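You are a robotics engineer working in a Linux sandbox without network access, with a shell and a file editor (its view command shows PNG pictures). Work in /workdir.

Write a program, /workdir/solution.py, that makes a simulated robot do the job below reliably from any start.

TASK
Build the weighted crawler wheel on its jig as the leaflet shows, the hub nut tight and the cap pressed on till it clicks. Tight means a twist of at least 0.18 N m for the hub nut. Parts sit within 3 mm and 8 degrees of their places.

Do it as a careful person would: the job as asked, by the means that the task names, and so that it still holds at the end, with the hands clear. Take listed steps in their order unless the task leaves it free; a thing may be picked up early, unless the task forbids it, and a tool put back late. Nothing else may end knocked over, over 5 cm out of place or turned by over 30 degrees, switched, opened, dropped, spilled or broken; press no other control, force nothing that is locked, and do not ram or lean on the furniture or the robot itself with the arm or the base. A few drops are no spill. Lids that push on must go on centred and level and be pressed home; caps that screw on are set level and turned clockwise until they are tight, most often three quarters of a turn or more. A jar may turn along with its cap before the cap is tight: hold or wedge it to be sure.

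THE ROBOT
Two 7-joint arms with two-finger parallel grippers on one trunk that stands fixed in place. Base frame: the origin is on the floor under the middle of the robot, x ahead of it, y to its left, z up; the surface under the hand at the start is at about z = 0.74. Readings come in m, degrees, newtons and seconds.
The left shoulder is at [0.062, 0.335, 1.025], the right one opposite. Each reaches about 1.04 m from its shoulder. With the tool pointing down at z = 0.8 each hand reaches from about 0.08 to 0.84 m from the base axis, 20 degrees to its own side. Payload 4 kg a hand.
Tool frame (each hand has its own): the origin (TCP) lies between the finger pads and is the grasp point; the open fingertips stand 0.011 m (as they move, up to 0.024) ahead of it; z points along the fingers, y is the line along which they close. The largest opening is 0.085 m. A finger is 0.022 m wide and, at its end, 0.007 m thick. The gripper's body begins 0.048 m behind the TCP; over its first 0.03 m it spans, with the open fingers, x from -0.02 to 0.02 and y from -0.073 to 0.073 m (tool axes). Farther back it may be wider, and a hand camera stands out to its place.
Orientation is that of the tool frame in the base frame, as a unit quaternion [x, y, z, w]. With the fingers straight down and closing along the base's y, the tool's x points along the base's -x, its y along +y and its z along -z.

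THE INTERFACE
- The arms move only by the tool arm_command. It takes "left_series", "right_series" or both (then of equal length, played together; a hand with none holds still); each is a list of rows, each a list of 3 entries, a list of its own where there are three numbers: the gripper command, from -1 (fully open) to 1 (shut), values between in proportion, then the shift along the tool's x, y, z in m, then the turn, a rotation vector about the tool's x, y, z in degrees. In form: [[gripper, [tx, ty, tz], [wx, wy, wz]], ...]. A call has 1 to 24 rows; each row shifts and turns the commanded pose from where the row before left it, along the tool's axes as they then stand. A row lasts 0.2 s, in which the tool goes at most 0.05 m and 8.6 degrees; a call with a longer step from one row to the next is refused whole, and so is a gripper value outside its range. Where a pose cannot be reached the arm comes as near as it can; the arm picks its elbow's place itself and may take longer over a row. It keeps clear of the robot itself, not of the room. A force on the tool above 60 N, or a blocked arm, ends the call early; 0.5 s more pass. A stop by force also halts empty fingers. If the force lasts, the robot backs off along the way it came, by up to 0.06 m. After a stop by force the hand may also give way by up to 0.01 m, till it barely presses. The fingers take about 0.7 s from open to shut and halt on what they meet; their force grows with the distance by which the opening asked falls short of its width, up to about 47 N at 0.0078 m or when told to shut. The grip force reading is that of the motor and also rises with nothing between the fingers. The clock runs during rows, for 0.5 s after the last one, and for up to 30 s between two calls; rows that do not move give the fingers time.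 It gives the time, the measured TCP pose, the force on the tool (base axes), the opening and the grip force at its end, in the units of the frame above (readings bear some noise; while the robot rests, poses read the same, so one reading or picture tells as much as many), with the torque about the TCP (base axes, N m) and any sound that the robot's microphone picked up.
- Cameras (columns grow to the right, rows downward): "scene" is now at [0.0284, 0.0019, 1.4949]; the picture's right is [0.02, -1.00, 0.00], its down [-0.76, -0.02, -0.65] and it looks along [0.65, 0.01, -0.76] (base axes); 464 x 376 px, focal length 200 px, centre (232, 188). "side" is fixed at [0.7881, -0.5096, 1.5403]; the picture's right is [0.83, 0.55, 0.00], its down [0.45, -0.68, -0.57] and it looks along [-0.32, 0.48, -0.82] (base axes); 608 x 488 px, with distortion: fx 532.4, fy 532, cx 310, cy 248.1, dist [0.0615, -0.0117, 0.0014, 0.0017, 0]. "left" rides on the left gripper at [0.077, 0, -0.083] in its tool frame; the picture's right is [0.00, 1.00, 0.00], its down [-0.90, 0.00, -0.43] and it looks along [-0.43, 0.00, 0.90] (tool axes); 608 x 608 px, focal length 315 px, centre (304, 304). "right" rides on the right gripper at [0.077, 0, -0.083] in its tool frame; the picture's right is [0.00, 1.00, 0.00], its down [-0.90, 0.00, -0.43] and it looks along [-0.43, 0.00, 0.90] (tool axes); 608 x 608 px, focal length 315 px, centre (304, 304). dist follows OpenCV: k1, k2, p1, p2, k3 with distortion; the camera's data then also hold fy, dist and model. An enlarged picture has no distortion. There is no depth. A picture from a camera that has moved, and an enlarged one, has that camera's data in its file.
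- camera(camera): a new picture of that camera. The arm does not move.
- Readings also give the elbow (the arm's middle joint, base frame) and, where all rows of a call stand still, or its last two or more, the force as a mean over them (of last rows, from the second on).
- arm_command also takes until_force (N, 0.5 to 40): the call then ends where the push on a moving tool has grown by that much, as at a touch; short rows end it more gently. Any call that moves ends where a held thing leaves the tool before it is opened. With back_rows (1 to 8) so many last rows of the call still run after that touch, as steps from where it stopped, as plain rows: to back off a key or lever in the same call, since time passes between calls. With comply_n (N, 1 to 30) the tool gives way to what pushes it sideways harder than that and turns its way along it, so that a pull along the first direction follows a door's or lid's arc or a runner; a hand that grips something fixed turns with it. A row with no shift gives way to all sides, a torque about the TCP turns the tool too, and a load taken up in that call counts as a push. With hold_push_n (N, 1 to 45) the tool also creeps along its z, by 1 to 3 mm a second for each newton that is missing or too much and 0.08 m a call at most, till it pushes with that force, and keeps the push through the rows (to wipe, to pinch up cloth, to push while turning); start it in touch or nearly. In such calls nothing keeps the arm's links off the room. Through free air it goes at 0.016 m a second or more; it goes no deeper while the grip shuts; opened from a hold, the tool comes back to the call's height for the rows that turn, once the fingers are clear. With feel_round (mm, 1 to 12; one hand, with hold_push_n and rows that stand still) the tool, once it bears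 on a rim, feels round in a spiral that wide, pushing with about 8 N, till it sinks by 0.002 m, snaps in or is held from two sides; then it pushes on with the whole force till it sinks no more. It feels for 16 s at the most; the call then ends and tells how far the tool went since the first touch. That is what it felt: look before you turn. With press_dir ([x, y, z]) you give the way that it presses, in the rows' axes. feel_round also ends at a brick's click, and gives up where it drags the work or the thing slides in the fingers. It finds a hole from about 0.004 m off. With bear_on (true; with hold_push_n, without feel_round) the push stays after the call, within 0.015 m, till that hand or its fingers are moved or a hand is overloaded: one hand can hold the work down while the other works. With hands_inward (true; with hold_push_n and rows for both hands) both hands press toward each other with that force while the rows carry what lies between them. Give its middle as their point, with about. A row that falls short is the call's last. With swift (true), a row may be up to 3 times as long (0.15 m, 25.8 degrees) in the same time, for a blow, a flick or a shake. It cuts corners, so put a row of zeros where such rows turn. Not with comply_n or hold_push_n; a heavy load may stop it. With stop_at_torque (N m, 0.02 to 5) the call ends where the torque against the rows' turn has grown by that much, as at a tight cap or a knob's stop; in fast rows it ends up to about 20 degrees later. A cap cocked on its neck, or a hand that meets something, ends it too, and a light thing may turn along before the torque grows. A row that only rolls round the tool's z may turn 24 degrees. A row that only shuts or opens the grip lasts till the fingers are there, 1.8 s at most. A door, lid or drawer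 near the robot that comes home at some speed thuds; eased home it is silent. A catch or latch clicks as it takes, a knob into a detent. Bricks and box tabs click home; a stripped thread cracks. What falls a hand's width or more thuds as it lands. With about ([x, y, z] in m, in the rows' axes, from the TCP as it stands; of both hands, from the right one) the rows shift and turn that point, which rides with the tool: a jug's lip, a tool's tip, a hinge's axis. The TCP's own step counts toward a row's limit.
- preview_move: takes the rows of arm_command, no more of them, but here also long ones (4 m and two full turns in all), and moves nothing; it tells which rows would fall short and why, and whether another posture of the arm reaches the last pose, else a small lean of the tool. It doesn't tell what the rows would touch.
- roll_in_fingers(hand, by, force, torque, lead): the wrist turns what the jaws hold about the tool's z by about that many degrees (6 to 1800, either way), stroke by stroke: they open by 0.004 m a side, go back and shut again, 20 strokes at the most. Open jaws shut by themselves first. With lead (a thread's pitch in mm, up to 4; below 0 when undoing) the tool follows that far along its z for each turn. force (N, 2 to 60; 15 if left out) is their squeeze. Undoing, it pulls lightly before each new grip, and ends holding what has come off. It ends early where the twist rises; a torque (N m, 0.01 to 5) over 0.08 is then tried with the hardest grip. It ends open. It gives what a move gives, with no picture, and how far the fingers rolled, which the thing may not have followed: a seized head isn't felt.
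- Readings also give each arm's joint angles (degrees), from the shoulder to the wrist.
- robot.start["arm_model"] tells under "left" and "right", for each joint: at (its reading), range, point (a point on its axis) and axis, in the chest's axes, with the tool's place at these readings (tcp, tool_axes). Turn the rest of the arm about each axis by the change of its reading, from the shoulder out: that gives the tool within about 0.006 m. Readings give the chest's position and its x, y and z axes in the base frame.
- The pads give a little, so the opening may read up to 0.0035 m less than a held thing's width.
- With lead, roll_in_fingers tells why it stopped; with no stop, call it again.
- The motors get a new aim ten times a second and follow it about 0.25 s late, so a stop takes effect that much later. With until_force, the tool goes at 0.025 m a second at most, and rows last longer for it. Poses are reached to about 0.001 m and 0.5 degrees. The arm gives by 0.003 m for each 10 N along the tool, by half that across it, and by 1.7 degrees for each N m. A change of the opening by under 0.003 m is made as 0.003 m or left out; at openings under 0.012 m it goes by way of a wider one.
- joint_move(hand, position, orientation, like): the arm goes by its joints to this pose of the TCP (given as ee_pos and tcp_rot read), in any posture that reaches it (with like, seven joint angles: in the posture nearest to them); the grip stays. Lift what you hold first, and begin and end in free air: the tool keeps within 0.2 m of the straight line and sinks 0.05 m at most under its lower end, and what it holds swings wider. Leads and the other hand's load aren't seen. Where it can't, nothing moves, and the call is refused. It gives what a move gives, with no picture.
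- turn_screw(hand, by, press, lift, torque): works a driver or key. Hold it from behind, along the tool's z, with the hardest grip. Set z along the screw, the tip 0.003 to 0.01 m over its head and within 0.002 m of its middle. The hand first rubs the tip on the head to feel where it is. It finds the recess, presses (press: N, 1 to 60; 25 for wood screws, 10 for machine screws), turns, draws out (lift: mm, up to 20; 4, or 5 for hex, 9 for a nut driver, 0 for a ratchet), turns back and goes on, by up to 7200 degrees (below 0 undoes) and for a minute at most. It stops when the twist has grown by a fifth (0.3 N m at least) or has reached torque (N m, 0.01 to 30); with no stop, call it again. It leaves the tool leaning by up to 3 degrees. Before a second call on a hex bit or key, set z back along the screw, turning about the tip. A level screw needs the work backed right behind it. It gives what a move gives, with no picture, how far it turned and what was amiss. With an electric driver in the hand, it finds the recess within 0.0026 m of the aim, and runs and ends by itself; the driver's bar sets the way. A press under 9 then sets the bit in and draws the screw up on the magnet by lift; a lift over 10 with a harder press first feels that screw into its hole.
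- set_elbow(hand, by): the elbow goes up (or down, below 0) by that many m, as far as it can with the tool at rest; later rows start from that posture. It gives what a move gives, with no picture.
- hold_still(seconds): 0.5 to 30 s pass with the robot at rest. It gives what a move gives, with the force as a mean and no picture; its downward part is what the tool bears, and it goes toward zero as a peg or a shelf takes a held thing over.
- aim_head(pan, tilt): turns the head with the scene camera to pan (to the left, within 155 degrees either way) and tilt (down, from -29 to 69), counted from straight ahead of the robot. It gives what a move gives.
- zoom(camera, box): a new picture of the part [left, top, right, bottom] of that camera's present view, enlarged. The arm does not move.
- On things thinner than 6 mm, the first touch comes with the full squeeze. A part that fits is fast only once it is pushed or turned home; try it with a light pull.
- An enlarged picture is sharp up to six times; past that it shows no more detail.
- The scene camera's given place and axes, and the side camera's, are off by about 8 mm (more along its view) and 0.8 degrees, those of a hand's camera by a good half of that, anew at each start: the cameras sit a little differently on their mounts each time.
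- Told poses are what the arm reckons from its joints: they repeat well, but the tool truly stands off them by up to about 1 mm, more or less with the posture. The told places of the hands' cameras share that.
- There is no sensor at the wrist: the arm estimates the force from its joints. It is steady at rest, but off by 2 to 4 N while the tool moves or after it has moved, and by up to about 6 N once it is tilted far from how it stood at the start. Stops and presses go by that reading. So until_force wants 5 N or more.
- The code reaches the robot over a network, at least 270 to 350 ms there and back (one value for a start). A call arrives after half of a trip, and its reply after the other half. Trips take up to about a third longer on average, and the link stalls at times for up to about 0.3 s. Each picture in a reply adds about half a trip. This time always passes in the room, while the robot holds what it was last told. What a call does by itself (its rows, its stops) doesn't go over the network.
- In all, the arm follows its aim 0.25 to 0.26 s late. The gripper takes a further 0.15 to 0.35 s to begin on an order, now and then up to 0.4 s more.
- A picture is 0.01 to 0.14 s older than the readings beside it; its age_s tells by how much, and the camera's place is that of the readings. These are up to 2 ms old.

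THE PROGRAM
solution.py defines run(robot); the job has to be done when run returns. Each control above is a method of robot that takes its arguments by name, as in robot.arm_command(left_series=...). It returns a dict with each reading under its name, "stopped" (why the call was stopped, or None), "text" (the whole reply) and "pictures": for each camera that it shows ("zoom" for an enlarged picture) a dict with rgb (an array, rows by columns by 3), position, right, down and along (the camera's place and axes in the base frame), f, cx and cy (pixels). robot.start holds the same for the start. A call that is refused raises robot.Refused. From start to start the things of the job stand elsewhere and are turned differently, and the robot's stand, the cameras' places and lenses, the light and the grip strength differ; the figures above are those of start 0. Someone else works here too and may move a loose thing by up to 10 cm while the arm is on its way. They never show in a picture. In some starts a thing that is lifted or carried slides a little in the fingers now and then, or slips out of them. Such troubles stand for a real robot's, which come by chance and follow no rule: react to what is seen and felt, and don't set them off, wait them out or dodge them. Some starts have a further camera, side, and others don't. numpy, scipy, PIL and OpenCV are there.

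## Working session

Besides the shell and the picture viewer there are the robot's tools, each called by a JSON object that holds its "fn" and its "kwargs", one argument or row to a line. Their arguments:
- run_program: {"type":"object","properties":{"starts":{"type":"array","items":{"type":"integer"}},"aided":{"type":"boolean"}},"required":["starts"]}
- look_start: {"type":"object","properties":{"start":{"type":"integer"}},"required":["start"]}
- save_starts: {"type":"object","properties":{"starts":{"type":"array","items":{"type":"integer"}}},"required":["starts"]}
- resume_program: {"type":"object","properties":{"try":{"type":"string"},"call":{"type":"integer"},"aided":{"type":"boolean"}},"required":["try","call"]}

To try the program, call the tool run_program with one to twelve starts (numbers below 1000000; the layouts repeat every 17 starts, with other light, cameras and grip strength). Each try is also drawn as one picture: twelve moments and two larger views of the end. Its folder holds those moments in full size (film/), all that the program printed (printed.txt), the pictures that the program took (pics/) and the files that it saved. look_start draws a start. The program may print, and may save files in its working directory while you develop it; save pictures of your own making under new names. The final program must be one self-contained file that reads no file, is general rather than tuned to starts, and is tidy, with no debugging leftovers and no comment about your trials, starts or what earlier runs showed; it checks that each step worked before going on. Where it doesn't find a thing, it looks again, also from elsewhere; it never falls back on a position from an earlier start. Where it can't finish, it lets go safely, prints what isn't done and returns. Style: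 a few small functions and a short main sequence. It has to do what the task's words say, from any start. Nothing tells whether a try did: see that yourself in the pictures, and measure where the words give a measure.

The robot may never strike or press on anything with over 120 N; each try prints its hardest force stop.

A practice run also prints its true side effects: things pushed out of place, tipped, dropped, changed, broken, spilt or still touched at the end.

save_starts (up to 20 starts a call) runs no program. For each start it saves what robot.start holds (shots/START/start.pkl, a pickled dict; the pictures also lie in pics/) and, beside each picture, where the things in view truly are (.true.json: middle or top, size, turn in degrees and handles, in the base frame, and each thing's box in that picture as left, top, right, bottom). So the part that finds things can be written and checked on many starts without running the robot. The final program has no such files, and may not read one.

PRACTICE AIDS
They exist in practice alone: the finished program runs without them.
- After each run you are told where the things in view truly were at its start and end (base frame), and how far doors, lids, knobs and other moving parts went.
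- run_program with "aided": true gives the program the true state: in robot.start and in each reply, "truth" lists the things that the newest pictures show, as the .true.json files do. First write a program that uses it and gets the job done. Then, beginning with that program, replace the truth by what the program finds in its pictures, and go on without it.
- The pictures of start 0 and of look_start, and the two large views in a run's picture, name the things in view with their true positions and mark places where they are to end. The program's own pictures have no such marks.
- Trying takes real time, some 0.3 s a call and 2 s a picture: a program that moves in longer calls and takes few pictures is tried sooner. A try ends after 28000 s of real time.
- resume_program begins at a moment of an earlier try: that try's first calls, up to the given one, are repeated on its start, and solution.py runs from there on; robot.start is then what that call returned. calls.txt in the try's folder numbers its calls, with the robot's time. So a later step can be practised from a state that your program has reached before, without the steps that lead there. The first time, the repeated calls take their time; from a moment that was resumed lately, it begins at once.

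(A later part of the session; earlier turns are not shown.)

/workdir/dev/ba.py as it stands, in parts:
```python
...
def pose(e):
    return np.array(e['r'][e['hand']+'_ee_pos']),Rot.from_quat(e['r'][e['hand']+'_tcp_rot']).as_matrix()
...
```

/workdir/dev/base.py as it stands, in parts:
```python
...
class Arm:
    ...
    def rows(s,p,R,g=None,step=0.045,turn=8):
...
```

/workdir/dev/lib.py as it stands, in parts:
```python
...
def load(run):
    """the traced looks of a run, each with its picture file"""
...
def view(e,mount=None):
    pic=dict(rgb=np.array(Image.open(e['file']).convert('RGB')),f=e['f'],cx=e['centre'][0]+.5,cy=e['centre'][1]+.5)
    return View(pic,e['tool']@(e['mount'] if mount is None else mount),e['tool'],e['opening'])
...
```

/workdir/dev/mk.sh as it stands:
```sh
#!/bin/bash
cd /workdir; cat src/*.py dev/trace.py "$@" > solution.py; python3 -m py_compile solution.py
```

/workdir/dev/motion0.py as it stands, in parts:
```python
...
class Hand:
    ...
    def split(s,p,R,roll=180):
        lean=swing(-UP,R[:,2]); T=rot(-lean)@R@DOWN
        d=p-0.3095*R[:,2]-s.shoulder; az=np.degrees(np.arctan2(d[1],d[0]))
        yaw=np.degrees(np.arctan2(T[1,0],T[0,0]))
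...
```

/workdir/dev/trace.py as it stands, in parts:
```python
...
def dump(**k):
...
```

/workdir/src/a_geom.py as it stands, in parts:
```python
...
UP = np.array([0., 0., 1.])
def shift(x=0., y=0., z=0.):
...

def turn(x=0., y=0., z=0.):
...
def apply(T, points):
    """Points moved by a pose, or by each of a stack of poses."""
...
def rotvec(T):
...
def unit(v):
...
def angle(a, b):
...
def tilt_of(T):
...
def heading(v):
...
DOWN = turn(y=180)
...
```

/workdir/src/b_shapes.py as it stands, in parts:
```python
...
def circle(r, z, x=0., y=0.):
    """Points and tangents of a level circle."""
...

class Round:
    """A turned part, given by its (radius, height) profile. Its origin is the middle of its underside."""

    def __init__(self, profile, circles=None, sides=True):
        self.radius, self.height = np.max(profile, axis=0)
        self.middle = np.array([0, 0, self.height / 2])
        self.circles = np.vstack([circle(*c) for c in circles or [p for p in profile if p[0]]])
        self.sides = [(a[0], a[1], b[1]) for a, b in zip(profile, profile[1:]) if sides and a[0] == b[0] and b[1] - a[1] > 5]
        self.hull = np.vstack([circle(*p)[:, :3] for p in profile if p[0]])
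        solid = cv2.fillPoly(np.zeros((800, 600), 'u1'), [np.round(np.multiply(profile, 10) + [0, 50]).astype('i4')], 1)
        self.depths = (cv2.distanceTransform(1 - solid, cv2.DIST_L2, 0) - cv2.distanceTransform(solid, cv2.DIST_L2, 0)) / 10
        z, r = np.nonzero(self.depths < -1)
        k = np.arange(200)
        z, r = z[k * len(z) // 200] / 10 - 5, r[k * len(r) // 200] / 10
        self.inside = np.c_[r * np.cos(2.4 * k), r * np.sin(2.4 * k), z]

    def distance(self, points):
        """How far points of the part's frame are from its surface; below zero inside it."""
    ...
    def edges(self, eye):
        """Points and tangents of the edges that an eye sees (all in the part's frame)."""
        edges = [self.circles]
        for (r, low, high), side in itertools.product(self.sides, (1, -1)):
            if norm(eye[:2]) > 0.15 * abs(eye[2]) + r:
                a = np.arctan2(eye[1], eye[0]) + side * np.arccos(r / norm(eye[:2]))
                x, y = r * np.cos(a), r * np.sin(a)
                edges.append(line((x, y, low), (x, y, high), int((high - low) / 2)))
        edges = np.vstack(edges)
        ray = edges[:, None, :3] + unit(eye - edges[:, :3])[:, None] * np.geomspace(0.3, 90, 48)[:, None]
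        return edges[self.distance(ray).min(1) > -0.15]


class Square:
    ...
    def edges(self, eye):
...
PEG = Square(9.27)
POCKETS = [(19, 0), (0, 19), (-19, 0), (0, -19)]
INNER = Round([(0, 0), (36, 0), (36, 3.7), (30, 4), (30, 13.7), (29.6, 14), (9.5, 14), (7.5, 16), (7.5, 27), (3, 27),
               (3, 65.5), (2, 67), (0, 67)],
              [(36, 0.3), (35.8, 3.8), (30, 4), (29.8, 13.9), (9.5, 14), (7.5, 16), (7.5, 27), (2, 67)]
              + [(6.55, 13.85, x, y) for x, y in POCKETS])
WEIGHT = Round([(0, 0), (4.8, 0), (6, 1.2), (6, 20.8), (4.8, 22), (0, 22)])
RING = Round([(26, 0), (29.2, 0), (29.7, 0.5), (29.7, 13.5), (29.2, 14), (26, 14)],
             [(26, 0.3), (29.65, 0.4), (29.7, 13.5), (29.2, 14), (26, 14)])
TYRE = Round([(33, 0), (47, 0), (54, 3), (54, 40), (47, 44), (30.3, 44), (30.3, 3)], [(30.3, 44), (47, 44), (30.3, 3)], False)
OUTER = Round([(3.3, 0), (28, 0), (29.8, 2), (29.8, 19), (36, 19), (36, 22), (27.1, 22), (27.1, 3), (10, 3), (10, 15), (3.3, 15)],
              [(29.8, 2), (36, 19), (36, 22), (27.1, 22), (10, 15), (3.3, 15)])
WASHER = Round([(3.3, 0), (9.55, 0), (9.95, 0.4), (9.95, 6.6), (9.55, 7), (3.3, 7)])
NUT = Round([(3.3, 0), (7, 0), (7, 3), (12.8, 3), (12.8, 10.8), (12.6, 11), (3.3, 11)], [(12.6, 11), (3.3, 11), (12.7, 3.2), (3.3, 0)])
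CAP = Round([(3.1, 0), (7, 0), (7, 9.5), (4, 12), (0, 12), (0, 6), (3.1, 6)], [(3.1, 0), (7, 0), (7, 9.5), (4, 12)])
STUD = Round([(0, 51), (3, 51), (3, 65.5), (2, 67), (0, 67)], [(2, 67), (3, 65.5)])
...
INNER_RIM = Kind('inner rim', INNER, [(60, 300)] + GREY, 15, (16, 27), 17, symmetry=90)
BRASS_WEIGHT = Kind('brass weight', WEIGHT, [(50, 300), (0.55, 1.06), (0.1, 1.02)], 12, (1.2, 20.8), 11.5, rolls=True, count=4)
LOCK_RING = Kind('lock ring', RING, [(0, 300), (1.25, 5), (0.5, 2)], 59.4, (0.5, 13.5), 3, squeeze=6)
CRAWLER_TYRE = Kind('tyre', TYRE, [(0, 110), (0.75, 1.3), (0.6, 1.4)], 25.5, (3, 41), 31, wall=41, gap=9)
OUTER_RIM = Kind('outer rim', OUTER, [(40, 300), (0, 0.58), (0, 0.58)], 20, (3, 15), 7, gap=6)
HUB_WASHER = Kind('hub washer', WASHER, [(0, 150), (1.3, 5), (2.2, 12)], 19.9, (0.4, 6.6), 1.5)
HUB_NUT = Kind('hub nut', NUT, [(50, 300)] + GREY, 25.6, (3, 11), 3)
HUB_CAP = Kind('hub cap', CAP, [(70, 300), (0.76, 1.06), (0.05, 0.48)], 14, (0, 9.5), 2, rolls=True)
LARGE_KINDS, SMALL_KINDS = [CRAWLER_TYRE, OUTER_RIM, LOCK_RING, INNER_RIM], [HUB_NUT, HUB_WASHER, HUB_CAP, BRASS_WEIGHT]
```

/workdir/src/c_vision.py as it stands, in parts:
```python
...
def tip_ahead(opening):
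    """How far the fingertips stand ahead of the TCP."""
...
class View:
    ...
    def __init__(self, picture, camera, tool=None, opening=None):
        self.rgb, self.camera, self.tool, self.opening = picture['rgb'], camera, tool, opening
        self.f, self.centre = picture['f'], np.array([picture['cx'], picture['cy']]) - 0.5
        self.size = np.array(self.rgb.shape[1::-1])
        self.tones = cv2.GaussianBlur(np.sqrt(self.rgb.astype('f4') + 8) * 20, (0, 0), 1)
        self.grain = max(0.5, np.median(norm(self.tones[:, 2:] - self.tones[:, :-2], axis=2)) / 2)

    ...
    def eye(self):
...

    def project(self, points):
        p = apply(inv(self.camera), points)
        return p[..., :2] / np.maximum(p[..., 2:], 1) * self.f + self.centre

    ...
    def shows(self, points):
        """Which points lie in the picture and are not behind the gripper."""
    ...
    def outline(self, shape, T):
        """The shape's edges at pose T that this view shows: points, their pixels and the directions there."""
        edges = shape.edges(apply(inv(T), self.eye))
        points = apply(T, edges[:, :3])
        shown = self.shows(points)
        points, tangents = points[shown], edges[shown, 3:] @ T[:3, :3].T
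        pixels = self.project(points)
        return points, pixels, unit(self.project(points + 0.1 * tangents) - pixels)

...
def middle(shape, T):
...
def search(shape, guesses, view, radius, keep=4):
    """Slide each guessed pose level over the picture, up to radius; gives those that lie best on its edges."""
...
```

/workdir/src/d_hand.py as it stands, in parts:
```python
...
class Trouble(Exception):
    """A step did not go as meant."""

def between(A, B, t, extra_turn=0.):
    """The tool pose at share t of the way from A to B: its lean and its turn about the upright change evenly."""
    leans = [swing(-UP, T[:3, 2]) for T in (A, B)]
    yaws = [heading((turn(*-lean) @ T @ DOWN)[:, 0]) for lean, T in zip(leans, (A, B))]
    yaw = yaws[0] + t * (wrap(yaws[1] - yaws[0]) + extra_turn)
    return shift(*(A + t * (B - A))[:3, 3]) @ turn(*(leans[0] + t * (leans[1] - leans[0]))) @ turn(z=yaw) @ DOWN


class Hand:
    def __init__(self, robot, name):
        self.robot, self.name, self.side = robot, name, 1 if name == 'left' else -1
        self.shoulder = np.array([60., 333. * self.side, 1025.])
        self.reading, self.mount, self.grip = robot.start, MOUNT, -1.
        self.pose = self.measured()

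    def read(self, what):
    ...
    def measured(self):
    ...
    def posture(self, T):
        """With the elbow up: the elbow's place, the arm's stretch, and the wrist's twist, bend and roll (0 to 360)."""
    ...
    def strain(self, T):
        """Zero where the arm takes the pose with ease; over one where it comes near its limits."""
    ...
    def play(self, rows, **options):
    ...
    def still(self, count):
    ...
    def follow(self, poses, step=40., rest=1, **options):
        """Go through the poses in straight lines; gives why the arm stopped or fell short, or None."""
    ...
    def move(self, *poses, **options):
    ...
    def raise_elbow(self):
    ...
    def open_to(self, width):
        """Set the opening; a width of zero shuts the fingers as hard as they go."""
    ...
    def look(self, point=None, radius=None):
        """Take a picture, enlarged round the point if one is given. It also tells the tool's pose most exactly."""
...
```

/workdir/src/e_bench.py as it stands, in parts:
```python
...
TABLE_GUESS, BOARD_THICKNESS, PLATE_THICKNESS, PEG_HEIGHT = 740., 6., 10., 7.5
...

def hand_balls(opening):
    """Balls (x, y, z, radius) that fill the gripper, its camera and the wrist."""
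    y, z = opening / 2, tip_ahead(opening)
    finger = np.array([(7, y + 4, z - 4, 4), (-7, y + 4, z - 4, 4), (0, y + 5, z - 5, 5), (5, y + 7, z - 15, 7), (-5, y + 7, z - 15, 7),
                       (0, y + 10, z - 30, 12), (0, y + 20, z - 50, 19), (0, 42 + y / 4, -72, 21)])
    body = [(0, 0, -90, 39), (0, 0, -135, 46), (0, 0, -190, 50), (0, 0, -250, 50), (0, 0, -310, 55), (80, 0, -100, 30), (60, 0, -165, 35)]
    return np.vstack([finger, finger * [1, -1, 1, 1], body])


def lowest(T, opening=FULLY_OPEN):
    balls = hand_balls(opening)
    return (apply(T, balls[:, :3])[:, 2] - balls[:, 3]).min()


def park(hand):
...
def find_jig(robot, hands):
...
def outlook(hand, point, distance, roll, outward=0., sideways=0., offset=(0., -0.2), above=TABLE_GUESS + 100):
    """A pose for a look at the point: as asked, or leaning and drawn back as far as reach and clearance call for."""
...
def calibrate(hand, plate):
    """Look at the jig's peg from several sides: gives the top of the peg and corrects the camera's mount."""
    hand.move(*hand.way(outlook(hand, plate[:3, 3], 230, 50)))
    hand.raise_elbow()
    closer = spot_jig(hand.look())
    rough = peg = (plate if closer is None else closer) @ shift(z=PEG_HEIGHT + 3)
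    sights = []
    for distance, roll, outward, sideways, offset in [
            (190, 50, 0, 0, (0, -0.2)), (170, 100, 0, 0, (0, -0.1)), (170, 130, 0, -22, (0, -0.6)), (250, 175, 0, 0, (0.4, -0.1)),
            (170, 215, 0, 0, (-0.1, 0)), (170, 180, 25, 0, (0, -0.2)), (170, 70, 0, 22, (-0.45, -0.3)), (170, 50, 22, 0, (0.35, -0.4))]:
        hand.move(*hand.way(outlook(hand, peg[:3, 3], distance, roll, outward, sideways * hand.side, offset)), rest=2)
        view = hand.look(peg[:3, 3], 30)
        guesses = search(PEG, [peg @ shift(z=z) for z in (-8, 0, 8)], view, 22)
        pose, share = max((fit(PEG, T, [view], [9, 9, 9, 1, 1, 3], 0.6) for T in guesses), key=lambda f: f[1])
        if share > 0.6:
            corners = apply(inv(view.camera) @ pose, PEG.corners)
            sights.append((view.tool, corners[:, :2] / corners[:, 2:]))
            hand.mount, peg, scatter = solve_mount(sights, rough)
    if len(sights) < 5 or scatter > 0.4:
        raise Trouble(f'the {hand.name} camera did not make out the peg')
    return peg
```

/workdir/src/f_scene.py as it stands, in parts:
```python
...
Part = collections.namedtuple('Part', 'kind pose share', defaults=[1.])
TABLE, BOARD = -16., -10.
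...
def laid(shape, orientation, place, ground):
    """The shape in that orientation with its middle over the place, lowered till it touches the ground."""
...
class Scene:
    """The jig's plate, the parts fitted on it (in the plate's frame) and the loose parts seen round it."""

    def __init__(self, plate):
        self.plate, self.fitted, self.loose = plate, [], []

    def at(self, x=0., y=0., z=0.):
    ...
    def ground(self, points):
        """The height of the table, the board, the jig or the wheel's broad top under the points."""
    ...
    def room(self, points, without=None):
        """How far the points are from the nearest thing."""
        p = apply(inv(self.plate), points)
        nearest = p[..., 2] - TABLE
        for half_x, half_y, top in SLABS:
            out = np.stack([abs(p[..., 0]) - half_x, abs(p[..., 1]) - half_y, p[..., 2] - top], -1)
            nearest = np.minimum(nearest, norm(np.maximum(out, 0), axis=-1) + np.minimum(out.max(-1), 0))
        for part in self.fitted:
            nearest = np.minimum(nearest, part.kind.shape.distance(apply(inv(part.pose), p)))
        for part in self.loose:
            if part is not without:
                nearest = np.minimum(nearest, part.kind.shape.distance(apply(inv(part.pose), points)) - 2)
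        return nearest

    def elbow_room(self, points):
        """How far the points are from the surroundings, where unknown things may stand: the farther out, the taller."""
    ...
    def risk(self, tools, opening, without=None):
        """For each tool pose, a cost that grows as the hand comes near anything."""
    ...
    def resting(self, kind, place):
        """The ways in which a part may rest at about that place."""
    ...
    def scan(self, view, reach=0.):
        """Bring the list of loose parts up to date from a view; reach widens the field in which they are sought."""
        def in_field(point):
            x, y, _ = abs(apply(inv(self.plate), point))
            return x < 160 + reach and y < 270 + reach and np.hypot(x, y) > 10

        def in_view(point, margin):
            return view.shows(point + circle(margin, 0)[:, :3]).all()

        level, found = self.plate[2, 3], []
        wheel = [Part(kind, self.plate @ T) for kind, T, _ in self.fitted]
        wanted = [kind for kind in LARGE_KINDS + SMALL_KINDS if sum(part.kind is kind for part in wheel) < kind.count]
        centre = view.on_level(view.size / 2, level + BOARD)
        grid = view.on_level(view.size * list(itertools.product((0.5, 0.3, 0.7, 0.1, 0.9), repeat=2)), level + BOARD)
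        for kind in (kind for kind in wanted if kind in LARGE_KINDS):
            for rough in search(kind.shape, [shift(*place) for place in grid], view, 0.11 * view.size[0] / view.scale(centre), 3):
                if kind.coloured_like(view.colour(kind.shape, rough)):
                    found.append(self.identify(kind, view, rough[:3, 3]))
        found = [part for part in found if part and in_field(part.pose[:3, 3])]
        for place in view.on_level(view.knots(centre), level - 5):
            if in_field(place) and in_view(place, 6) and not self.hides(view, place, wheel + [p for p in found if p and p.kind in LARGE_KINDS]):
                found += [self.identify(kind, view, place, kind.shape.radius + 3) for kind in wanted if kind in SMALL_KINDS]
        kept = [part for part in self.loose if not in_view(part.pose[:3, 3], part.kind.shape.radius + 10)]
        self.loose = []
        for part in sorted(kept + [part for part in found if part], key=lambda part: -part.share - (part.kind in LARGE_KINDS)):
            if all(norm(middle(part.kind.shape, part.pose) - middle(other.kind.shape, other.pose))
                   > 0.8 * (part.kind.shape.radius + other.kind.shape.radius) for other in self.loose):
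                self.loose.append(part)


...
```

```bash
cd /workdir; python3 - <<'E'
s=open('src/c_vision.py').read()
s=s.replace('''        self.f, self.centre = picture['f']''','''        self.blockers = []
        self.f, self.centre = picture['f']''')
s=s.replace('''        shown = self.shows(points)
        points, tangents''','''        shown = self.shows(points)
        for part in self.blockers:
            shown &= part.kind.shape.distance(apply(inv(part.pose), sight_lines(points, self.eye))).min(1) > -0.15
        points, tangents''')
s=s.replace('''    def project(self, points):''','''    def among(self, parts):
        """This view, knowing that these parts hide what lies behind them."""
        self.blockers = parts
        return self

    def project(self, points):''')
open('src/c_vision.py','w').write(s)
s=open('src/b_shapes.py').read()
s=s.replace('''        ray = edges[:, None, :3] + unit(eye - edges[:, :3])[:, None] * np.geomspace(0.3, 90, 48)[:, None]
        return edges[self.distance(ray).min(1) > -0.15]
''','''        return edges[self.distance(sight_lines(edges[:, :3], eye)).min(1) > -0.15]
''')
s=s.replace('''class Round:''','''def sight_lines(points, eye):
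    return points[:, None] + unit(eye - points)[:, None] * np.geomspace(0.3, 90, 48)[:, None]


class Round:''')
open('src/b_shapes.py','w').write(s)

s=open('src/e_bench.py').read()
i=s.index('def hand_balls'); j=s.index('def lowest')
s=s[:i]+s[j:]
open('src/e_bench.py','w').write(s)
s=open('src/d_hand.py').read()
s=s.replace('''def between(A, B''','''def hand_balls(opening):
    """Balls (x, y, z, radius) that fill the gripper, its camera and the wrist."""
    tip = [(x, y, 0, 0) for x in (-11, -4, 4, 11) for y in (0, 7)]
    pad = [(x, 3.5, z, 3.5) for x in (-7.5, 7.5) for z in (-4, -12, -21, -32)]
    back = [(0, 6, -12, 5.5), (0, 8, -24, 8), (0, 10, -37, 12), (0, 20, -54, 19)]
    finger = np.vstack([np.add(tip + pad + back, [0, opening / 2, tip_ahead(opening), 0]), (0, 42 + opening / 8, -72, 21)])
    body = [(0, 0, -90, 39), (0, 0, -135, 46), (0, 0, -190, 50), (0, 0, -250, 50), (0, 0, -310, 55), (80, 0, -100, 30), (60, 0, -165, 35)]
    return np.vstack([finger, finger * [1, -1, 1, 1], body])


def between(A, B''')
open('src/d_hand.py','w').write(s)
E
cat > src/g_plan.py <<'E'


# ---------------------------------------------------------------- choosing a grasp

Plan = collections.namedtuple('Plan', 'cost hand grasp goal place')
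YAWS = np.array([turn(z=a) for a in range(0, 360, 15)])
HOVER = 60.


def lying(T):
    return 55 < tilt_of(T) < 125


def way_out(T):
    """The direction in which a part at that pose is lifted, and from which it is approached."""
    return UP if lying(T) else T[:3, 2] * np.sign(T[2, 2])


@functools.cache
def grasps(kind, across, square):
    """Tool poses in the part's frame that hold it well, and the cost of each.

    across: the hand comes from the part's side; square: it has to be in line with the part's axis."""
    leans = [0] if square else [a * s for a in range(30, 91, 10) for s in (1, -1)] if across else range(-32, 33, 8)
    offsets = [0] if square or kind.wall else range(-8, 9) if across else (0, 3, -3, 6, -6)
    balls, tip, found = hand_balls(kind.width + kind.gap), tip_ahead(kind.width), []
    band = np.arange(*kind.band, 0.25)[:, None] * UP
    for lean, offset, rise in itertools.product(leans, offsets, range(-10, 3, 2) if across else (0, 1.5, 3)):
        T = shift(offset, kind.wall, kind.floor + rise + 11 * abs(np.sin(np.radians(lean)))) @ turn(y=lean) @ DOWN @ shift(z=-tip)
        x, _, z = apply(inv(T), band).T
        contact = 0.25 * np.sum((abs(x) < 10.5) & (z < tip))
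        if contact > 2.5 and np.min(kind.shape.distance(apply(T, balls[:, :3])) - balls[:, 3]) > 0.8:
            found.append((T, 20 / min(contact, 10) + abs(lean) / 25 + abs(offset) / 10))
    costs = np.array([cost for _, cost in found])
    return np.array([T for T, _ in found]), costs - costs.min()


def plan_move(scene, hands, part, goals, square=False):
    """The best way for one hand to take the part and put it at one of the goals."""
    kind, plans = part.kind, [Plan(np.inf, hands[0], None, None, None)]
    tools, own_costs = grasps(kind, lying(part.pose), square)

    def costs(hand, pose, chosen, opening):
        """For each grasp and each turn about the part's axis that differs for its seat: the least cost, and its yaw."""
        poses = pose @ YAWS @ tools[chosen, None]
        cost = 4 * hand.strain(poses) + hand.strain(shift(z=HOVER) @ poses)
        cost[cost < 30] += scene.risk(poses[cost < 30], opening, part)
        cost = cost.reshape(len(chosen), -1, kind.symmetry // 15)
        return cost.min(1), cost.argmin(1) * cost.shape[2] + np.arange(cost.shape[2])

    for hand in hands:
        pick, pick_yaws = costs(hand, part.pose, np.arange(len(tools)), kind.width + kind.gap)
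        pick += own_costs[:, None]
        chosen = np.argsort(pick.min(1))[:120]
        for goal in goals:
            place, place_yaws = costs(hand, goal, chosen, kind.width + 5)
            total = pick[chosen] + place
            k, n = np.unravel_index(total.argmin(), total.shape)
            grasp, place = YAWS[pick_yaws[chosen[k], n]] @ tools[chosen[k]], goal @ YAWS[place_yaws[k, n]] @ tools[chosen[k]]
            plans.append(Plan(total[k, n], hand, grasp, goal, place))
    return min(plans, key=lambda plan: plan.cost)


def free_spots(scene, part):
    """Poses on the board where the part can be put down, the roomiest spots first."""
    spots = np.array([scene.at(x, y, BOARD) for x in (-70, -35, 0, 35) for y in range(-200, 201, 25)])
    around = spots[:, None] + np.vstack([circle(r, 12 + r / 3)[::4, :3] for r in (1, 15, 30, 45)])
    rooms, best = np.minimum(scene.room(around, part) - (around - spots[:, None])[..., 2], 0).sum(1) - abs(spots - scene.at())[:, 1] / 100, []
    for spot in spots[np.argsort(-rooms)]:
        if len(best) < 3 and all(norm(spot - other) > 60 for other in best):
            best.append(spot)
    return best


def plan_relay(scene, hands, part, goals, square):
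    """The first of two moves that bring the part to a goal by way of a stop on the board; its cost is that of both."""
    stops = [shift(*spot) for spot in free_spots(scene, part)]
    if lying(part.pose):
        stops += [laid(part.kind.shape, turn(z=a) @ turn(y=90), stops[0][:3, 3], scene.ground) for a in range(0, 360, 45)]
    plans = []
    for stop in stops:
        first = plan_move(scene, hands, part, [stop])
        later = Scene(scene.plate, scene.fitted, [other for other in scene.loose if other is not part])
        plans.append(first._replace(cost=first.cost + plan_move(later, hands, part._replace(pose=stop), goals, square).cost))
    return min(plans, key=lambda plan: plan.cost)
E
python3 - <<'E'
s=open('/workdir/src/f_scene.py').read()
s=s.replace('''    def __init__(self, plate):
        self.plate, self.fitted, self.loose = plate, [], []
''','''    def __init__(self, plate, fitted=(), loose=()):
        self.plate, self.fitted, self.loose = plate, list(fitted), list(loose)

    @property
    def wheel(self):
        return [part._replace(pose=self.plate @ part.pose) for part in self.fitted]
''')
s=s.replace('''        for part in self.fitted:
            nearest = np.minimum(nearest, part.kind.shape.distance(apply(inv(part.pose), p)))
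''','''        for part in self.fitted:
            nearest = np.minimum(nearest, part.kind.shape.distance(apply(inv(part.pose), p)))
''')
s=s.replace('''        level, found = self.plate[2, 3], []
        wheel = [Part(kind, self.plate @ T) for kind, T, _ in self.fitted]
''','''        level, wheel, found = self.plate[2, 3], self.wheel, []
''')
open('/workdir/src/f_scene.py','w').write(s)
E
cat > dev/plantest.py <<'E'
exec(open('/workdir/dev/lib.py').read())
import time
KIND={k.shape:k for k in LARGE_KINDS+SMALL_KINDS}
class R: start=pickle.load(open('/workdir/shots/0/start.pkl','rb'))
hands=[Hand(R,'left'),Hand(R,'right')]
SEAT={INNER_RIM:0,LOCK_RING:14,CRAWLER_TYRE:4,OUTER_RIM:29,HUB_WASHER:44,HUB_NUT:51,HUB_CAP:62}
def desc(pl,part):
    T=part.pose@pl.grasp; A=pl.grasp
    return '%s c%.1f lean%d/%d/%d st%d/%d roll%d/%d'%(pl.hand.name[0],pl.cost,angle(A[:3,2],-UP),angle(T[:3,2],-UP),angle(pl.place[:3,2],-UP),pl.hand.posture(T)[1],pl.hand.posture(pl.place)[1],pl.hand.posture(T)[4],pl.hand.posture(pl.place)[4])
for run in sys.argv[1:]:
    run=os.path.basename(run); n=int(run.split('start')[1]); d=load(run)
    c=f'/tmp/scene{n}.pkl'; sc=Scene(d['left'][1]@shift(z=-7.5)); K={k.name:k for k in KIND.values()}
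    if os.path.exists(c): sc.loose=[Part(K[a],b,s) for a,b,s in pickle.load(open(c,'rb'))]
    else:
        for e in d['log']:
            if e['tag']=='survey': sc.scan(view(e))
        pickle.dump([(p.kind.name,p.pose,p.share) for p in sc.loose],open(c,'wb'))
    out=[]; t0=time.time(); pockets=[shift(x,y,6) for x,y in POCKETS]
    for kind in [INNER_RIM]+[BRASS_WEIGHT]*4+[LOCK_RING,CRAWLER_TYRE,OUTER_RIM,HUB_WASHER,HUB_NUT,HUB_CAP]:
        part=max((p for p in sc.loose if p.kind is kind),key=lambda p:p.share)
        if not lying(part.pose) and len(np.unique(sc.ground(part.pose[:3,3]+circle(kind.shape.radius,0)[:,:3]).round()))==1:
            sc.loose=[p for p in sc.loose if p is not part]
            part=part._replace(pose=laid(kind.shape,turn(z=heading(part.pose[:,0])),part.pose[:3,3],sc.ground)); sc.loose.append(part)
        goals=[sc.plate@g for g in (pockets if kind is BRASS_WEIGHT else [shift(z=SEAT[kind])])]
        pl=plan_move(sc,hands,part,goals,kind is HUB_NUT); s=kind.name[-6:]+' '+desc(pl,part)
        if pl.cost>5:
            r=plan_relay(sc,hands,part,goals,kind is HUB_NUT); s+=' RELAY '+desc(r,part)+(' lying' if lying(r.goal) else '')+' at '+str(apply(inv(sc.plate),part.pose[:3,3]).round())+' tilt %d'%tilt_of(part.pose)
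        if pl.cost>3.5: out.append(s)
        g=inv(sc.plate)@pl.goal; pockets=[p for p in pockets if norm(p-g)>1]
        sc.loose=[p for p in sc.loose if p is not part]; sc.fitted.append(Part(kind,g))
    print(n,'%.0fs'%(time.time()-t0),'\n   '.join(out))
E
ls -d runs/007_* | xargs -P2 -n6 python3 dev/plantest.py
```

```text
14 3s washer r c3.9 lean7/16/7 st607/704 roll292/184
17 14s weight l c47.8 lean89/15/89 st718/550 roll195/12 RELAY l c22.5 lean89/15/0 st718/563 roll195/209 lying at [118.  65. -11.] tilt 89
   washer r c5.7 lean0/12/0 st462/638 roll194/47 RELAY r c7.6 lean0/12/0 st462/642 roll194/49 at [-109. -242.  -14.] tilt 12
18 3s washer l c6.5 lean32/11/32 st701/480 roll49/113 RELAY l c8.9 lean32/11/32 st701/547 roll49/103 at [ 116. -113.  -13.] tilt 22
19 3s ub nut l c16.3 lean0/2/0 st729/657 roll48/50 RELAY l c6.4 lean8/10/8 st702/616 roll53/55 at [102.  13. -16.] tilt 2
   ub cap r c4.1 lean16/16/16 st693/692 roll269/47
20 3s washer r c7.9 lean31/9/31 st686/665 roll177/83 RELAY r c10.3 lean31/9/31 st686/700 roll177/111 at [ 115. -178.  -13.] tilt 26
21 3s washer r c3.8 lean8/9/8 st556/689 roll139/56
   ub nut l c695.0 lean0/25/0 st851/611 roll48/52 RELAY l c6.8 lean32/9/32 st710/510 roll39/112 at [117. -13. -14.] tilt 25
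22 3s washer l c5.2 lean0/32/0 st488/594 roll115/47 RELAY l c7.2 lean0/32/0 st488/598 roll130/49 at [-114. -232.  -11.] tilt 32
23 10s ub cap r c17.7 lean89/14/89 st707/644 roll169/38 RELAY r c16.5 lean89/14/0 st700/707 roll169/178 lying at [ 120. -132.   -9.] tilt 89
24 3s ub nut r c16.1 lean0/0/0 st618/729 roll59/57 RELAY r c4.0 lean7/7/7 st642/703 roll52/148 at [ -12. -225.  -10.] tilt 0
25 3s washer l c5.2 lean7/6/7 st571/692 roll158/64 RELAY l c6.7 lean0/12/0 st606/663 roll176/57 at [-107.    1.  -14.] tilt 12
26 5s ub nut l c73.8 lean0/8/0 st756/642 roll57/51 RELAY l c5.1 lean23/15/23 st641/701 roll218/63 at [123.  40. -15.] tilt 8
   ub cap r c10.5 lean16/16/16 st562/537 roll307/64 RELAY r c12.8 lean16/16/16 st562/466 roll307/116 at [ 123. -243.  -16.] tilt 0
27 3s ub nut l c123.5 lean0/0/0 st770/698 roll47/58 RELAY l c4.8 lean15/15/15 st688/696 roll203/66 at [126.  92. -16.] tilt 0
```

```bash
cd /workdir; python3 - <<'E'
s=open('src/e_bench.py').read()
s=s.replace("hand.move(*hand.way(outlook(hand, peg[:3, 3], distance, roll, outward, sideways * hand.side, offset)), rest=2)\n","hand.move(*hand.way(outlook(hand, peg[:3, 3], distance, roll, outward, sideways * hand.side, offset)), rest=2)\n        hand.raise_elbow()\n")
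s=s.replace('''    """Look at the jig's peg from several sides: gives the top of the peg and corrects the camera's mount."""''','''    """Look at the jig's peg from several sides: gives the top of its plate and corrects the camera's mount."""''')
s=s.replace("    return peg\n","    return peg @ shift(z=-PEG_HEIGHT)\n")
open('src/e_bench.py','w').write(s)
E
cat > src/h_work.py <<'E'


# ---------------------------------------------------------------- finding, carrying and fitting parts

class Worker:
    """Works with one hand at a time; the other one waits beside the trunk."""

    def __init__(self, robot):
        self.robot, self.hands = robot, [Hand(robot, 'left'), Hand(robot, 'right')]
        self.hand, self.scene, self.load = None, Scene(None), None

    def get_ready(self):
        for hand in self.hands:
            park(hand)
        rough = find_jig(self.robot, self.hands)
        for hand in self.hands:
            self.use(hand)
            self.scene.plate = hand.plate = calibrate(hand, rough)
            self.survey(hand.side)

    def use(self, hand):
        if self.hand not in (None, hand):
            self.rise()
            park(self.hand)
        self.hand, self.scene.plate = hand, hand.plate

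    def spare_room(self, tools):
        """For each tool pose, how far the hand and its load are from the known things and from the surroundings."""
        balls = hand_balls(self.hand.opening)
        if self.load:
            balls = np.vstack([balls, np.pad(apply(self.load.pose, self.load.kind.shape.hull[::3]), ((0, 0), (0, 1)))])
        points = apply(tools, balls[:, :3])
        return (self.scene.room(points) - balls[:, 3]).min(-1), (self.scene.elbow_room(points) - balls[:, 3]).min(-1)

    def travel(self, goal, exact=True):
        """Go to the goal: up, across at a height that clears everything, and down."""
        def raised(poses):
            return np.array([shift(z=max(0, height - T[2, 3])) @ T for T in poses])

        hand = self.hand
        distance, rotation = norm((goal - hand.pose)[:3, 3]), sum(norm(rotvec(inv(a) @ b)) for a, b in itertools.pairwise([hand.pose] + hand.way(goal)))
        way = [hand.pose] + hand.way(goal, int(distance / 15 + rotation / 8) + 1)
        allowed = min(0, *self.spare_room(np.array([hand.pose, goal]))[1])
        for height in min(goal[2, 3], hand.pose[2, 3]) + np.arange(0, 160, 8):
            room, spare = self.spare_room(raised(way))
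            if room.min() > 10 and spare.min() >= allowed:
                break
        poses = list(raised([hand.pose] + hand.way(goal, int(max(distance / 38, rotation / 8)) + 1))) + [goal]
        failure = hand.follow([T for T, before in zip(poses, [hand.pose] + poses) if norm(T - before) > 1e-6], rest=2)
        if failure and (exact or hand.reading['stopped']):
            raise Trouble(failure)
        hand.raise_elbow()

    def rise(self, height=HOVER):
        self.hand.follow([shift(z=height) @ self.hand.pose], rest=0)

    def watch(self, point, distance, roll, offset, radius):
        self.travel(outlook(self.hand, point, distance, roll, offset=offset), exact=False)
        return self.hand.look(point, radius)

    def survey(self, side, roll=50, reach=0.):
        """Look over one half of the board."""
        for x, y in (75, 65), (75, 195), (-75, 195), (-75, 65):
            self.scene.scan(self.watch(self.scene.at(x, side * y, BOARD), 280 + 2 * reach, roll, (0, -0.3), 120 + reach), reach)

    def sightings(self, kind):
        return sorted((part for part in self.scene.loose if part.kind is kind), key=lambda part: -part.share)

    def find(self, kind):
        """The clearest loose part of that kind; the table is searched again while none is known."""
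        for roll, reach in (50, 0), (130, 40), (200, 100):
            for hand in sorted(self.hands, key=lambda hand: hand is not self.hand):
                if not self.sightings(kind):
                    self.use(hand)
                    self.survey(hand.side, roll, reach)
        if not self.sightings(kind):
            raise Stuck(f'no loose {kind.name} was found')
        return self.sightings(kind)[0]

    def replace(self, old, new=None):
        self.scene.loose = [part for part in self.scene.loose if part is not old] + ([new] if new else [])
        return new

    def close_up(self, part):
        others = [other for other in self.scene.wheel + self.scene.loose if other is not part]
        return self.hand.look(middle(part.kind.shape, part.pose), 1.2 * part.kind.shape.radius + 18).among(others)

    def inspect(self, part):
        """Look at the part and its neighbours anew, then at the part from two sides: gives it, exactly placed, and a view."""
        kind, place = part.kind, middle(part.kind.shape, part.pose)
        self.scene.scan(self.watch(place, 260, 50, (0, -0.3), 125), 100)
        part = min(self.sightings(kind), key=lambda seen: norm(seen.pose[:3, 3] - place), default=None)
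        if part is None or norm(part.pose[:3, 3] - place) > 130:
            raise Trouble(f'the {kind.name} is not where it was')
        views, place = [self.close_up(part)], middle(kind.shape, part.pose)
        self.travel(outlook(self.hand, place, 180, 140, offset=(0, 0)), exact=False)
        views.append(self.close_up(part))
        guesses = [part.pose] + search(kind.shape, self.scene.resting(kind, place), views[1], 8, 4)
        pose, share = max((fit(kind.shape, T, views, [5, 5, 3, 8, 8, 8], 1.5) for T in guesses), key=lambda result: result[1])
        if share < 0.35:
            self.replace(part)
            raise Trouble(f'what looked like the {kind.name} is not')
        return self.replace(part, Part(kind, pose, share)), views[1]

    def choose(self, kind, seats, square):
        """Inspect a part of that kind with the hand that is to take it: gives the part, a view of it and the plan."""
        part, view = self.find(kind), None
        while True:
            goals = [self.scene.plate @ seat for seat in seats]
            plan = plan_move(self.scene, self.hands, part, goals, square)
            if plan.cost > 8:
                plan = min(plan, plan_relay(self.scene, self.hands, part, goals, square), key=lambda plan: plan.cost)
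            if view and plan.hand is self.hand:
                return part, view, plan
            self.use(plan.hand)
            part, view = self.inspect(part)

    def pick(self, part, view, plan):
        hand, kind = self.hand, part.kind
        hand.open_to(kind.width + kind.gap)
        self.travel(shift(*HOVER * way_out(part.pose)) @ part.pose @ plan.grasp)
        pose, share = fit(kind.shape, part.pose, [view, self.close_up(part)], [1, 1, 0.5, 1.5, 1.5, 2])
        if share < 0.3:
            raise Trouble(f'the {kind.name} is not where it was')
        tool = pose @ plan.grasp
        hand.move(shift(*25 * way_out(pose)) @ tool, rest=0)
        hand.move(tool, step=5, until_force=12)
        hand.open_to(kind.width - kind.squeeze)
        if not -5 < hand.opening - kind.width < 2.5:
            raise Trouble(f'the fingers missed the {kind.name}')
        self.replace(part)
        self.load = Part(kind, inv(plan.grasp))
        hand.move(shift(*20 * way_out(pose)) @ tool, step=10, rest=0)

    def check_load(self):
        """Measure how the load sits in the fingers."""
        hand, (kind, held, _) = self.hand, self.load
        view = hand.look(middle(kind.shape, hand.pose @ held), 1.2 * kind.shape.radius + 14)
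        pose, share = fit(kind.shape, hand.pose @ held, [view], [2, 1, 2, 2, 4, 2], 1.5, hand.pose)
        self.load = Part(kind, inv(hand.pose) @ pose, share)

    def check_jig(self):
        """Measure the place of the peg or of the stud as the hand, in its present posture, sees it."""
        scene, kinds = self.scene, [part.kind for part in self.scene.fitted]
        if not kinds:
            shape, offset, radius = PEG, shift(z=PEG_HEIGHT), 22
        elif LOCK_RING in kinds:
            shape, offset, radius = STUD, np.eye(4), 22
        else:
            shape, offset, radius = INNER, np.eye(4), 50
        T = scene.plate @ offset
        view = self.hand.look(middle(shape, T), radius)
        view.among(scene.wheel[1:] + [self.load._replace(pose=self.hand.pose @ self.load.pose)])
        pose, share = fit(shape, T, [view], [1, 1, 0.1, 0.05, 0.05, 0.3], 1)
        return shift(*(pose - T)[:3, 3]) if share > 0.4 else np.eye(4)

    def place(self, plan, on_jig):
        hand, kind = self.hand, self.load.kind
        goal = plan.place @ inv(plan.grasp)
        stud_top = self.scene.at(z=INNER.height)[2]
        entry = 0 if not on_jig else 8 if kind in (INNER_RIM, BRASS_WEIGHT) else stud_top - goal[2, 3]
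        if on_jig:
            aside = -(kind.shape.radius + 12 if kind in LARGE_KINDS else 0) * unit(plan.place[:3, 0] * [1, 1, 0])
            self.travel(shift(*aside + (entry + 35) * UP) @ plan.place, exact=False)
            self.check_load()
            goal = self.check_jig() @ goal
        self.travel(shift(z=entry + 14) @ goal @ inv(self.load.pose))
        self.check_load()
        tool = goal @ inv(self.load.pose)
        hand.move(shift(z=entry + 3) @ tool, rest=1)
        hand.follow([shift(z=-2) @ tool], step=2.5, until_force=8)
        return goal, (hand.measured() - tool)[2, 3]

    def release(self, goal):
        hand, kind = self.hand, self.load.kind
        hand.open_to(kind.width + 5)
        self.load = None
        self.rise(max(30, self.scene.at(z=85)[2] - lowest(hand.pose, hand.opening)))
        view = self.close_up(Part(kind, goal))
        return Part(kind, *fit(kind.shape, goal, [view], [0.7, 0.7, 3, 3, 3, 3], 2))


class Stuck(Exception):
    """The job cannot be finished."""
E
sed -i 's/self.reading, self.mount, self.grip = robot.start, MOUNT, -1./self.reading, self.mount, self.grip, self.plate = robot.start, MOUNT, -1., None/' src/d_hand.py
sed -i 's/self.middle = np.array(\[0, 0, self.height \/ 2\])/self.middle = UP * (self.height + min(z for _, z in profile)) \/ 2/' src/b_shapes.py
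cat > dev/trace.py <<'E'


# ---- DEV tracing
import pickle, time
np.set_printoptions(precision=2, suppress=True, linewidth=200)
LOG, FITS, LINES = [], [], []
TAG = ['']
NAME = {v: k for k, v in dict(INNER=INNER, WEIGHT=WEIGHT, RING=RING, TYRE=TYRE, OUTER=OUTER, WASHER=WASHER, NUT=NUT, CAP=CAP, PEG=PEG, STUD=STUD).items()}
def note(*a):
    LINES.append(' '.join(str(x) for x in a)); open('trace.txt', 'a').write(LINES[-1] + '\n')
_look = Hand.look
def _traced_look(self, point=None, radius=None):
    v = _look(self, point, radius)
    LOG.append(dict(tag=TAG[0], hand=self.name, tool=v.tool, mount=self.mount, opening=v.opening, f=v.f, centre=v.centre, point=point, radius=radius,
                    t=self.reading['t'], sum=int(v.rgb.astype('i8').sum()), joints=self.read('joint angles'), elbow=self.read('elbow'), plate=self.plate,
                    truth=[t for t in self.reading.get('truth', []) if 'size' in t and max(t['size']) < 0.11]))
    v.index = len(LOG) - 1
    return v
Hand.look = _traced_look
WALL = [0]
def _report(self, what):
    r = self.reading
    WALL[0] = max(WALL[0], r['left_elbow'][1])
    extra = [l for l in r['text'].split('\n') if ':' not in l or any(w in l.lower() for w in ('sound', 'heard', 'click', 'felt', 'thud', 'roll'))]
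    if r['stopped'] or extra or what:
        note('     [%s t=%.0f]' % (self.name[0], r['t']), what, r['stopped'] or '', extra or '', 'F', self.read('wrist_force'), 'p', self.read('ee_pos') * 1000, 'w %.1f' % self.opening)
_play = Hand.play
def _traced_play(self, rows, **o):
    s = _play(self, rows, **o)
    _report(self, o or ('grip %.1f' % ((1 - self.grip) * 42.5) if len(rows) == 1 and not any(rows[0][1]) else ''))
    return s
Hand.play = _traced_play
_fit = fit
def fit(shape, T, views, sigma, reach=1.2, axes=np.eye(4)):
    pose, share = _fit(shape, T, views, sigma, reach, axes)
    import sys
    who = sys._getframe(1)
    while who.f_code.co_name.startswith('<'): who = who.f_back
    who = who.f_code.co_name
    if who not in ('identify', 'calibrate'):
        FITS.append(dict(who=who, shape=NAME[shape], T=T, pose=pose, share=share, views=[v.index for v in views], sigma=sigma, axes=axes,
                         blockers=[(NAME[p.kind.shape], p.pose) for p in views[-1].blockers]))
        R = axes[:3, :3].T
        note('   fit#%d %s %s v%s share %.2f' % (len(FITS) - 1, who, NAME[shape], FITS[-1]['views'], share), 'at', middle(shape, pose), 'tilt %.1f' % tilt_of(pose),
             'd', R @ (middle(shape, pose) - middle(shape, T)), 'r', R @ rotvec(pose @ inv(T)))
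    return pose, share
_pick = Worker.pick
def _traced_pick(self, part, view, plan):
    T = part.pose @ plan.grasp; h = plan.hand
    note('PICK', part.kind.name, h.name, 't=%.0f' % h.reading['t'], 'cost %.1f' % plan.cost, 'lean %.0f/%.0f/%.0f' % (angle(plan.grasp[:3, 2], -UP), angle(T[:3, 2], -UP), angle(plan.place[:3, 2], -UP)),
         'held', inv(plan.grasp)[:3, 3], 'stretch %.0f/%.0f roll %.0f/%.0f' % (h.posture(T)[1], h.posture(plan.place)[1], h.posture(T)[4], h.posture(plan.place)[4]), 'goal', (inv(self.scene.plate) @ plan.goal)[:3, 3])
    return _pick(self, part, view, plan)
Worker.pick = _traced_pick
_trouble = Trouble.__init__
def _traced_trouble(self, *a):
    note('!! TROUBLE', *a); Exception.__init__(self, *a)
Trouble.__init__ = _traced_trouble
def dump(**k):
    note('max left elbow y', WALL[0], 'cpu %.0f' % time.process_time())
    pickle.dump(dict(log=LOG, fits=FITS, **k), open('log.pkl', 'wb'))
E
cat > dev/main1.py <<'E'
def run(robot):
    w=Worker(robot)
    try:
        w.get_ready()
        note([(p.kind.name,round(p.share,2)) for p in w.scene.loose])
        pockets=[shift(x,y,6) for x,y in POCKETS]
        SEAT={INNER_RIM:0,LOCK_RING:14,CRAWLER_TYRE:4,OUTER_RIM:29,HUB_WASHER:44,HUB_NUT:51,HUB_CAP:62}
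        for kind in [INNER_RIM]+[BRASS_WEIGHT]*4+[LOCK_RING,CRAWLER_TYRE,OUTER_RIM,HUB_WASHER,HUB_NUT,HUB_CAP]:
            seats=pockets if kind is BRASS_WEIGHT else [shift(z=SEAT[kind])]
            while True:
                part,view,plan=w.choose(kind,seats,kind is HUB_NUT)
                seat=inv(w.scene.plate)@plan.goal
                on_jig=norm(seat[:2,3])<30
                w.pick(part,view,plan)
                goal,gap=w.place(plan,on_jig)
                note('  GAP %.2f'%gap)
                if on_jig and kind is HUB_NUT:
                    for k in range(5):
                        w.hand.reading=robot.roll_in_fingers(hand=w.hand.name,by=1800,force=20,torque=0.25,lead=1.0)
                        note(w.hand.reading['text'][-1500:] if k==0 else ''); _report(w.hand,'roll')
                        w.hand.look(w.scene.at(z=60),25)
                        if w.hand.reading['stopped']: break
                if on_jig and kind is HUB_CAP:
                    w.hand.play(w.hand.still(8),hold_push_n=30); note(w.hand.reading['text'][-1500:]); w.hand.look(w.scene.at(z=60),25)
                done=w.release(goal)
                if on_jig: break
                w.scene.loose.append(done)
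            pockets=[p for p in pockets if norm(p-seat)>1]
            w.scene.fitted.append(Part(kind,seat))
            w.watch(w.scene.at(z=30),170,60,(0,0.1),60)
    except (Trouble,Stuck) as e: print('TROUBLE',e)
    finally: dump()
    w.rise(); park(w.hand)
E
dev/mk.sh dev/main1.py && echo ok
```

```text
ok
```

{"fn": "run_program", "kwargs": {
  "starts": [14,25],
  "aided": true
}}

```text
start 14: the program ran to its end; ended at 185 s after 80 calls; force stops 0; side effects: none; picture: runs/008_start14/film.png
truly, at the start (base frame, m): inner rim middle [0.483, 0.257, 0.777], turned 45.0 degrees; brass weight middle [0.525, 0.123, 0.757], turned -78.0 degrees; brass weight middle [0.694, -0.082, 0.757], turned 34.0 degrees; brass weight middle [0.707, -0.031, 0.757], turned -174.0 degrees; brass weight middle [0.659, 0.235, 0.757], turned -165.0 degrees; green lock ring middle [0.555, 0.382, 0.753], turned 22.0 degrees; crawler tyre middle [0.665, 0.31, 0.768], turned -90.0 degrees; outer rim middle [0.703, 0.049, 0.757], turned -10.0 degrees; hub washer middle [0.498, 0.168, 0.747], turned 90.0 degrees; hub nut middle [0.493, 0.0, 0.747], turned 174.0 degrees; hub cap middle [0.693, 0.164, 0.752], turned -57.0 degrees; bit case lid middle [0.479, -0.61, 0.764], turned to 180.0 degrees (shut 0.0, open 180.0); small nut socket middle [0.58, -0.622, 0.778], turned 10.0 degrees; medium nut socket middle [0.57, -0.635, 0.778], turned -10.0 degrees; hex bit middle [0.551, -0.653, 0.773], turned 45.0 degrees; small nut socket middle [0.591, -0.633, 0.778], turned -50.0 degrees
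truly, at the end (base frame, m): inner rim middle [0.483, 0.257, 0.777], turned 45.0 degrees; brass weight middle [0.525, 0.123, 0.757], turned -78.0 degrees; brass weight middle [0.694, -0.082, 0.757], turned 34.0 degrees; brass weight middle [0.707, -0.031, 0.757], turned -174.0 degrees; brass weight middle [0.659, 0.235, 0.757], turned -165.0 degrees; green lock ring middle [0.555, 0.382, 0.753], turned 22.0 degrees; crawler tyre middle [0.665, 0.31, 0.768], turned -90.0 degrees; outer rim middle [0.703, 0.049, 0.757], turned -10.0 degrees; hub washer middle [0.498, 0.168, 0.747], turned 90.0 degrees; hub nut middle [0.493, 0.0, 0.747], turned 174.0 degrees; hub cap middle [0.693, 0.164, 0.752], turned -57.0 degrees; folded club t-shirt middle [0.551, -0.228, 0.771], turned -89.0 degrees; folded club t-shirt middle [0.549, -0.236, 0.75], turned -91.0 degrees; caddy middle [0.532, 0.517, 0.757], turned -90.0 degrees; wheel jig middle [0.615, 0.155, 0.755], turned -90.0 degrees; wheel kit board middle [0.615, 0.155, 0.745], turned -90.0 degrees
truly, parts that move: bit case lid turns from 0 (shut) to 180 (open) degrees: 180 at the start, 180 to 180 on the way, 180 at the end
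TROUBLE the right hand fell short

start 25: the program ran to its end; ended at 189 s after 86 calls; force stops 0; side effects: wheel inner is still touched; picture: runs/008_start25/film.png
truly, at the start (base frame, m): inner rim middle [0.577, 0.243, 0.779], turned 151.0 degrees; brass weight middle [0.737, -0.139, 0.757], turned 126.0 degrees; brass weight middle [0.674, -0.128, 0.757], turned 85.0 degrees; brass weight middle [0.581, -0.016, 0.757], turned -88.0 degrees; brass weight middle [0.668, -0.023, 0.757], turned -6.0 degrees; green lock ring middle [0.77, 0.037, 0.753], turned 3.0 degrees; crawler tyre middle [0.729, 0.252, 0.768], turned -25.0 degrees; outer rim middle [0.542, -0.082, 0.755], turned 177.0 degrees; hub washer middle [0.557, 0.054, 0.749], turned 45.0 degrees; hub nut middle [0.627, -0.071, 0.751], turned -163.0 degrees; hub cap middle [0.704, -0.121, 0.752], turned -5.0 degrees; folded club t-shirt middle [0.601, -0.328, 0.771], turned -89.0 degrees; folded club t-shirt middle [0.599, -0.336, 0.75], turned -91.0 degrees; wheel jig middle [0.665, 0.055, 0.755], turned -90.0 degrees; wheel kit board middle [0.665, 0.055, 0.745], turned -90.0 degrees; caddy middle [0.582, 0.417, 0.757], turned -90.0 degrees
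truly, at the end (base frame, m): inner rim middle [0.329, 0.29, 1.023], turned 36.0 degrees; brass weight middle [0.737, -0.139, 0.757], turned 126.0 degrees; brass weight middle [0.674, -0.128, 0.757], turned 85.0 degrees; brass weight middle [0.581, -0.016, 0.757], turned -88.0 degrees; brass weight middle [0.668, -0.023, 0.757], turned -6.0 degrees; green lock ring middle [0.77, 0.037, 0.753], turned 3.0 degrees; crawler tyre middle [0.729, 0.252, 0.768], turned -25.0 degrees; outer rim middle [0.542, -0.082, 0.755], turned 177.0 degrees; hub washer middle [0.557, 0.054, 0.749], turned 45.0 degrees; hub nut middle [0.627, -0.071, 0.751], turned -163.0 degrees; hub cap middle [0.704, -0.121, 0.752], turned -5.0 degrees; folded club t-shirt middle [0.601, -0.328, 0.771], turned -89.0 degrees; folded club t-shirt middle [0.599, -0.336, 0.75], turned -91.0 degrees; caddy middle [0.582, 0.417, 0.757], turned -90.0 degrees
TROUBLE the fingers missed the inner rim
```

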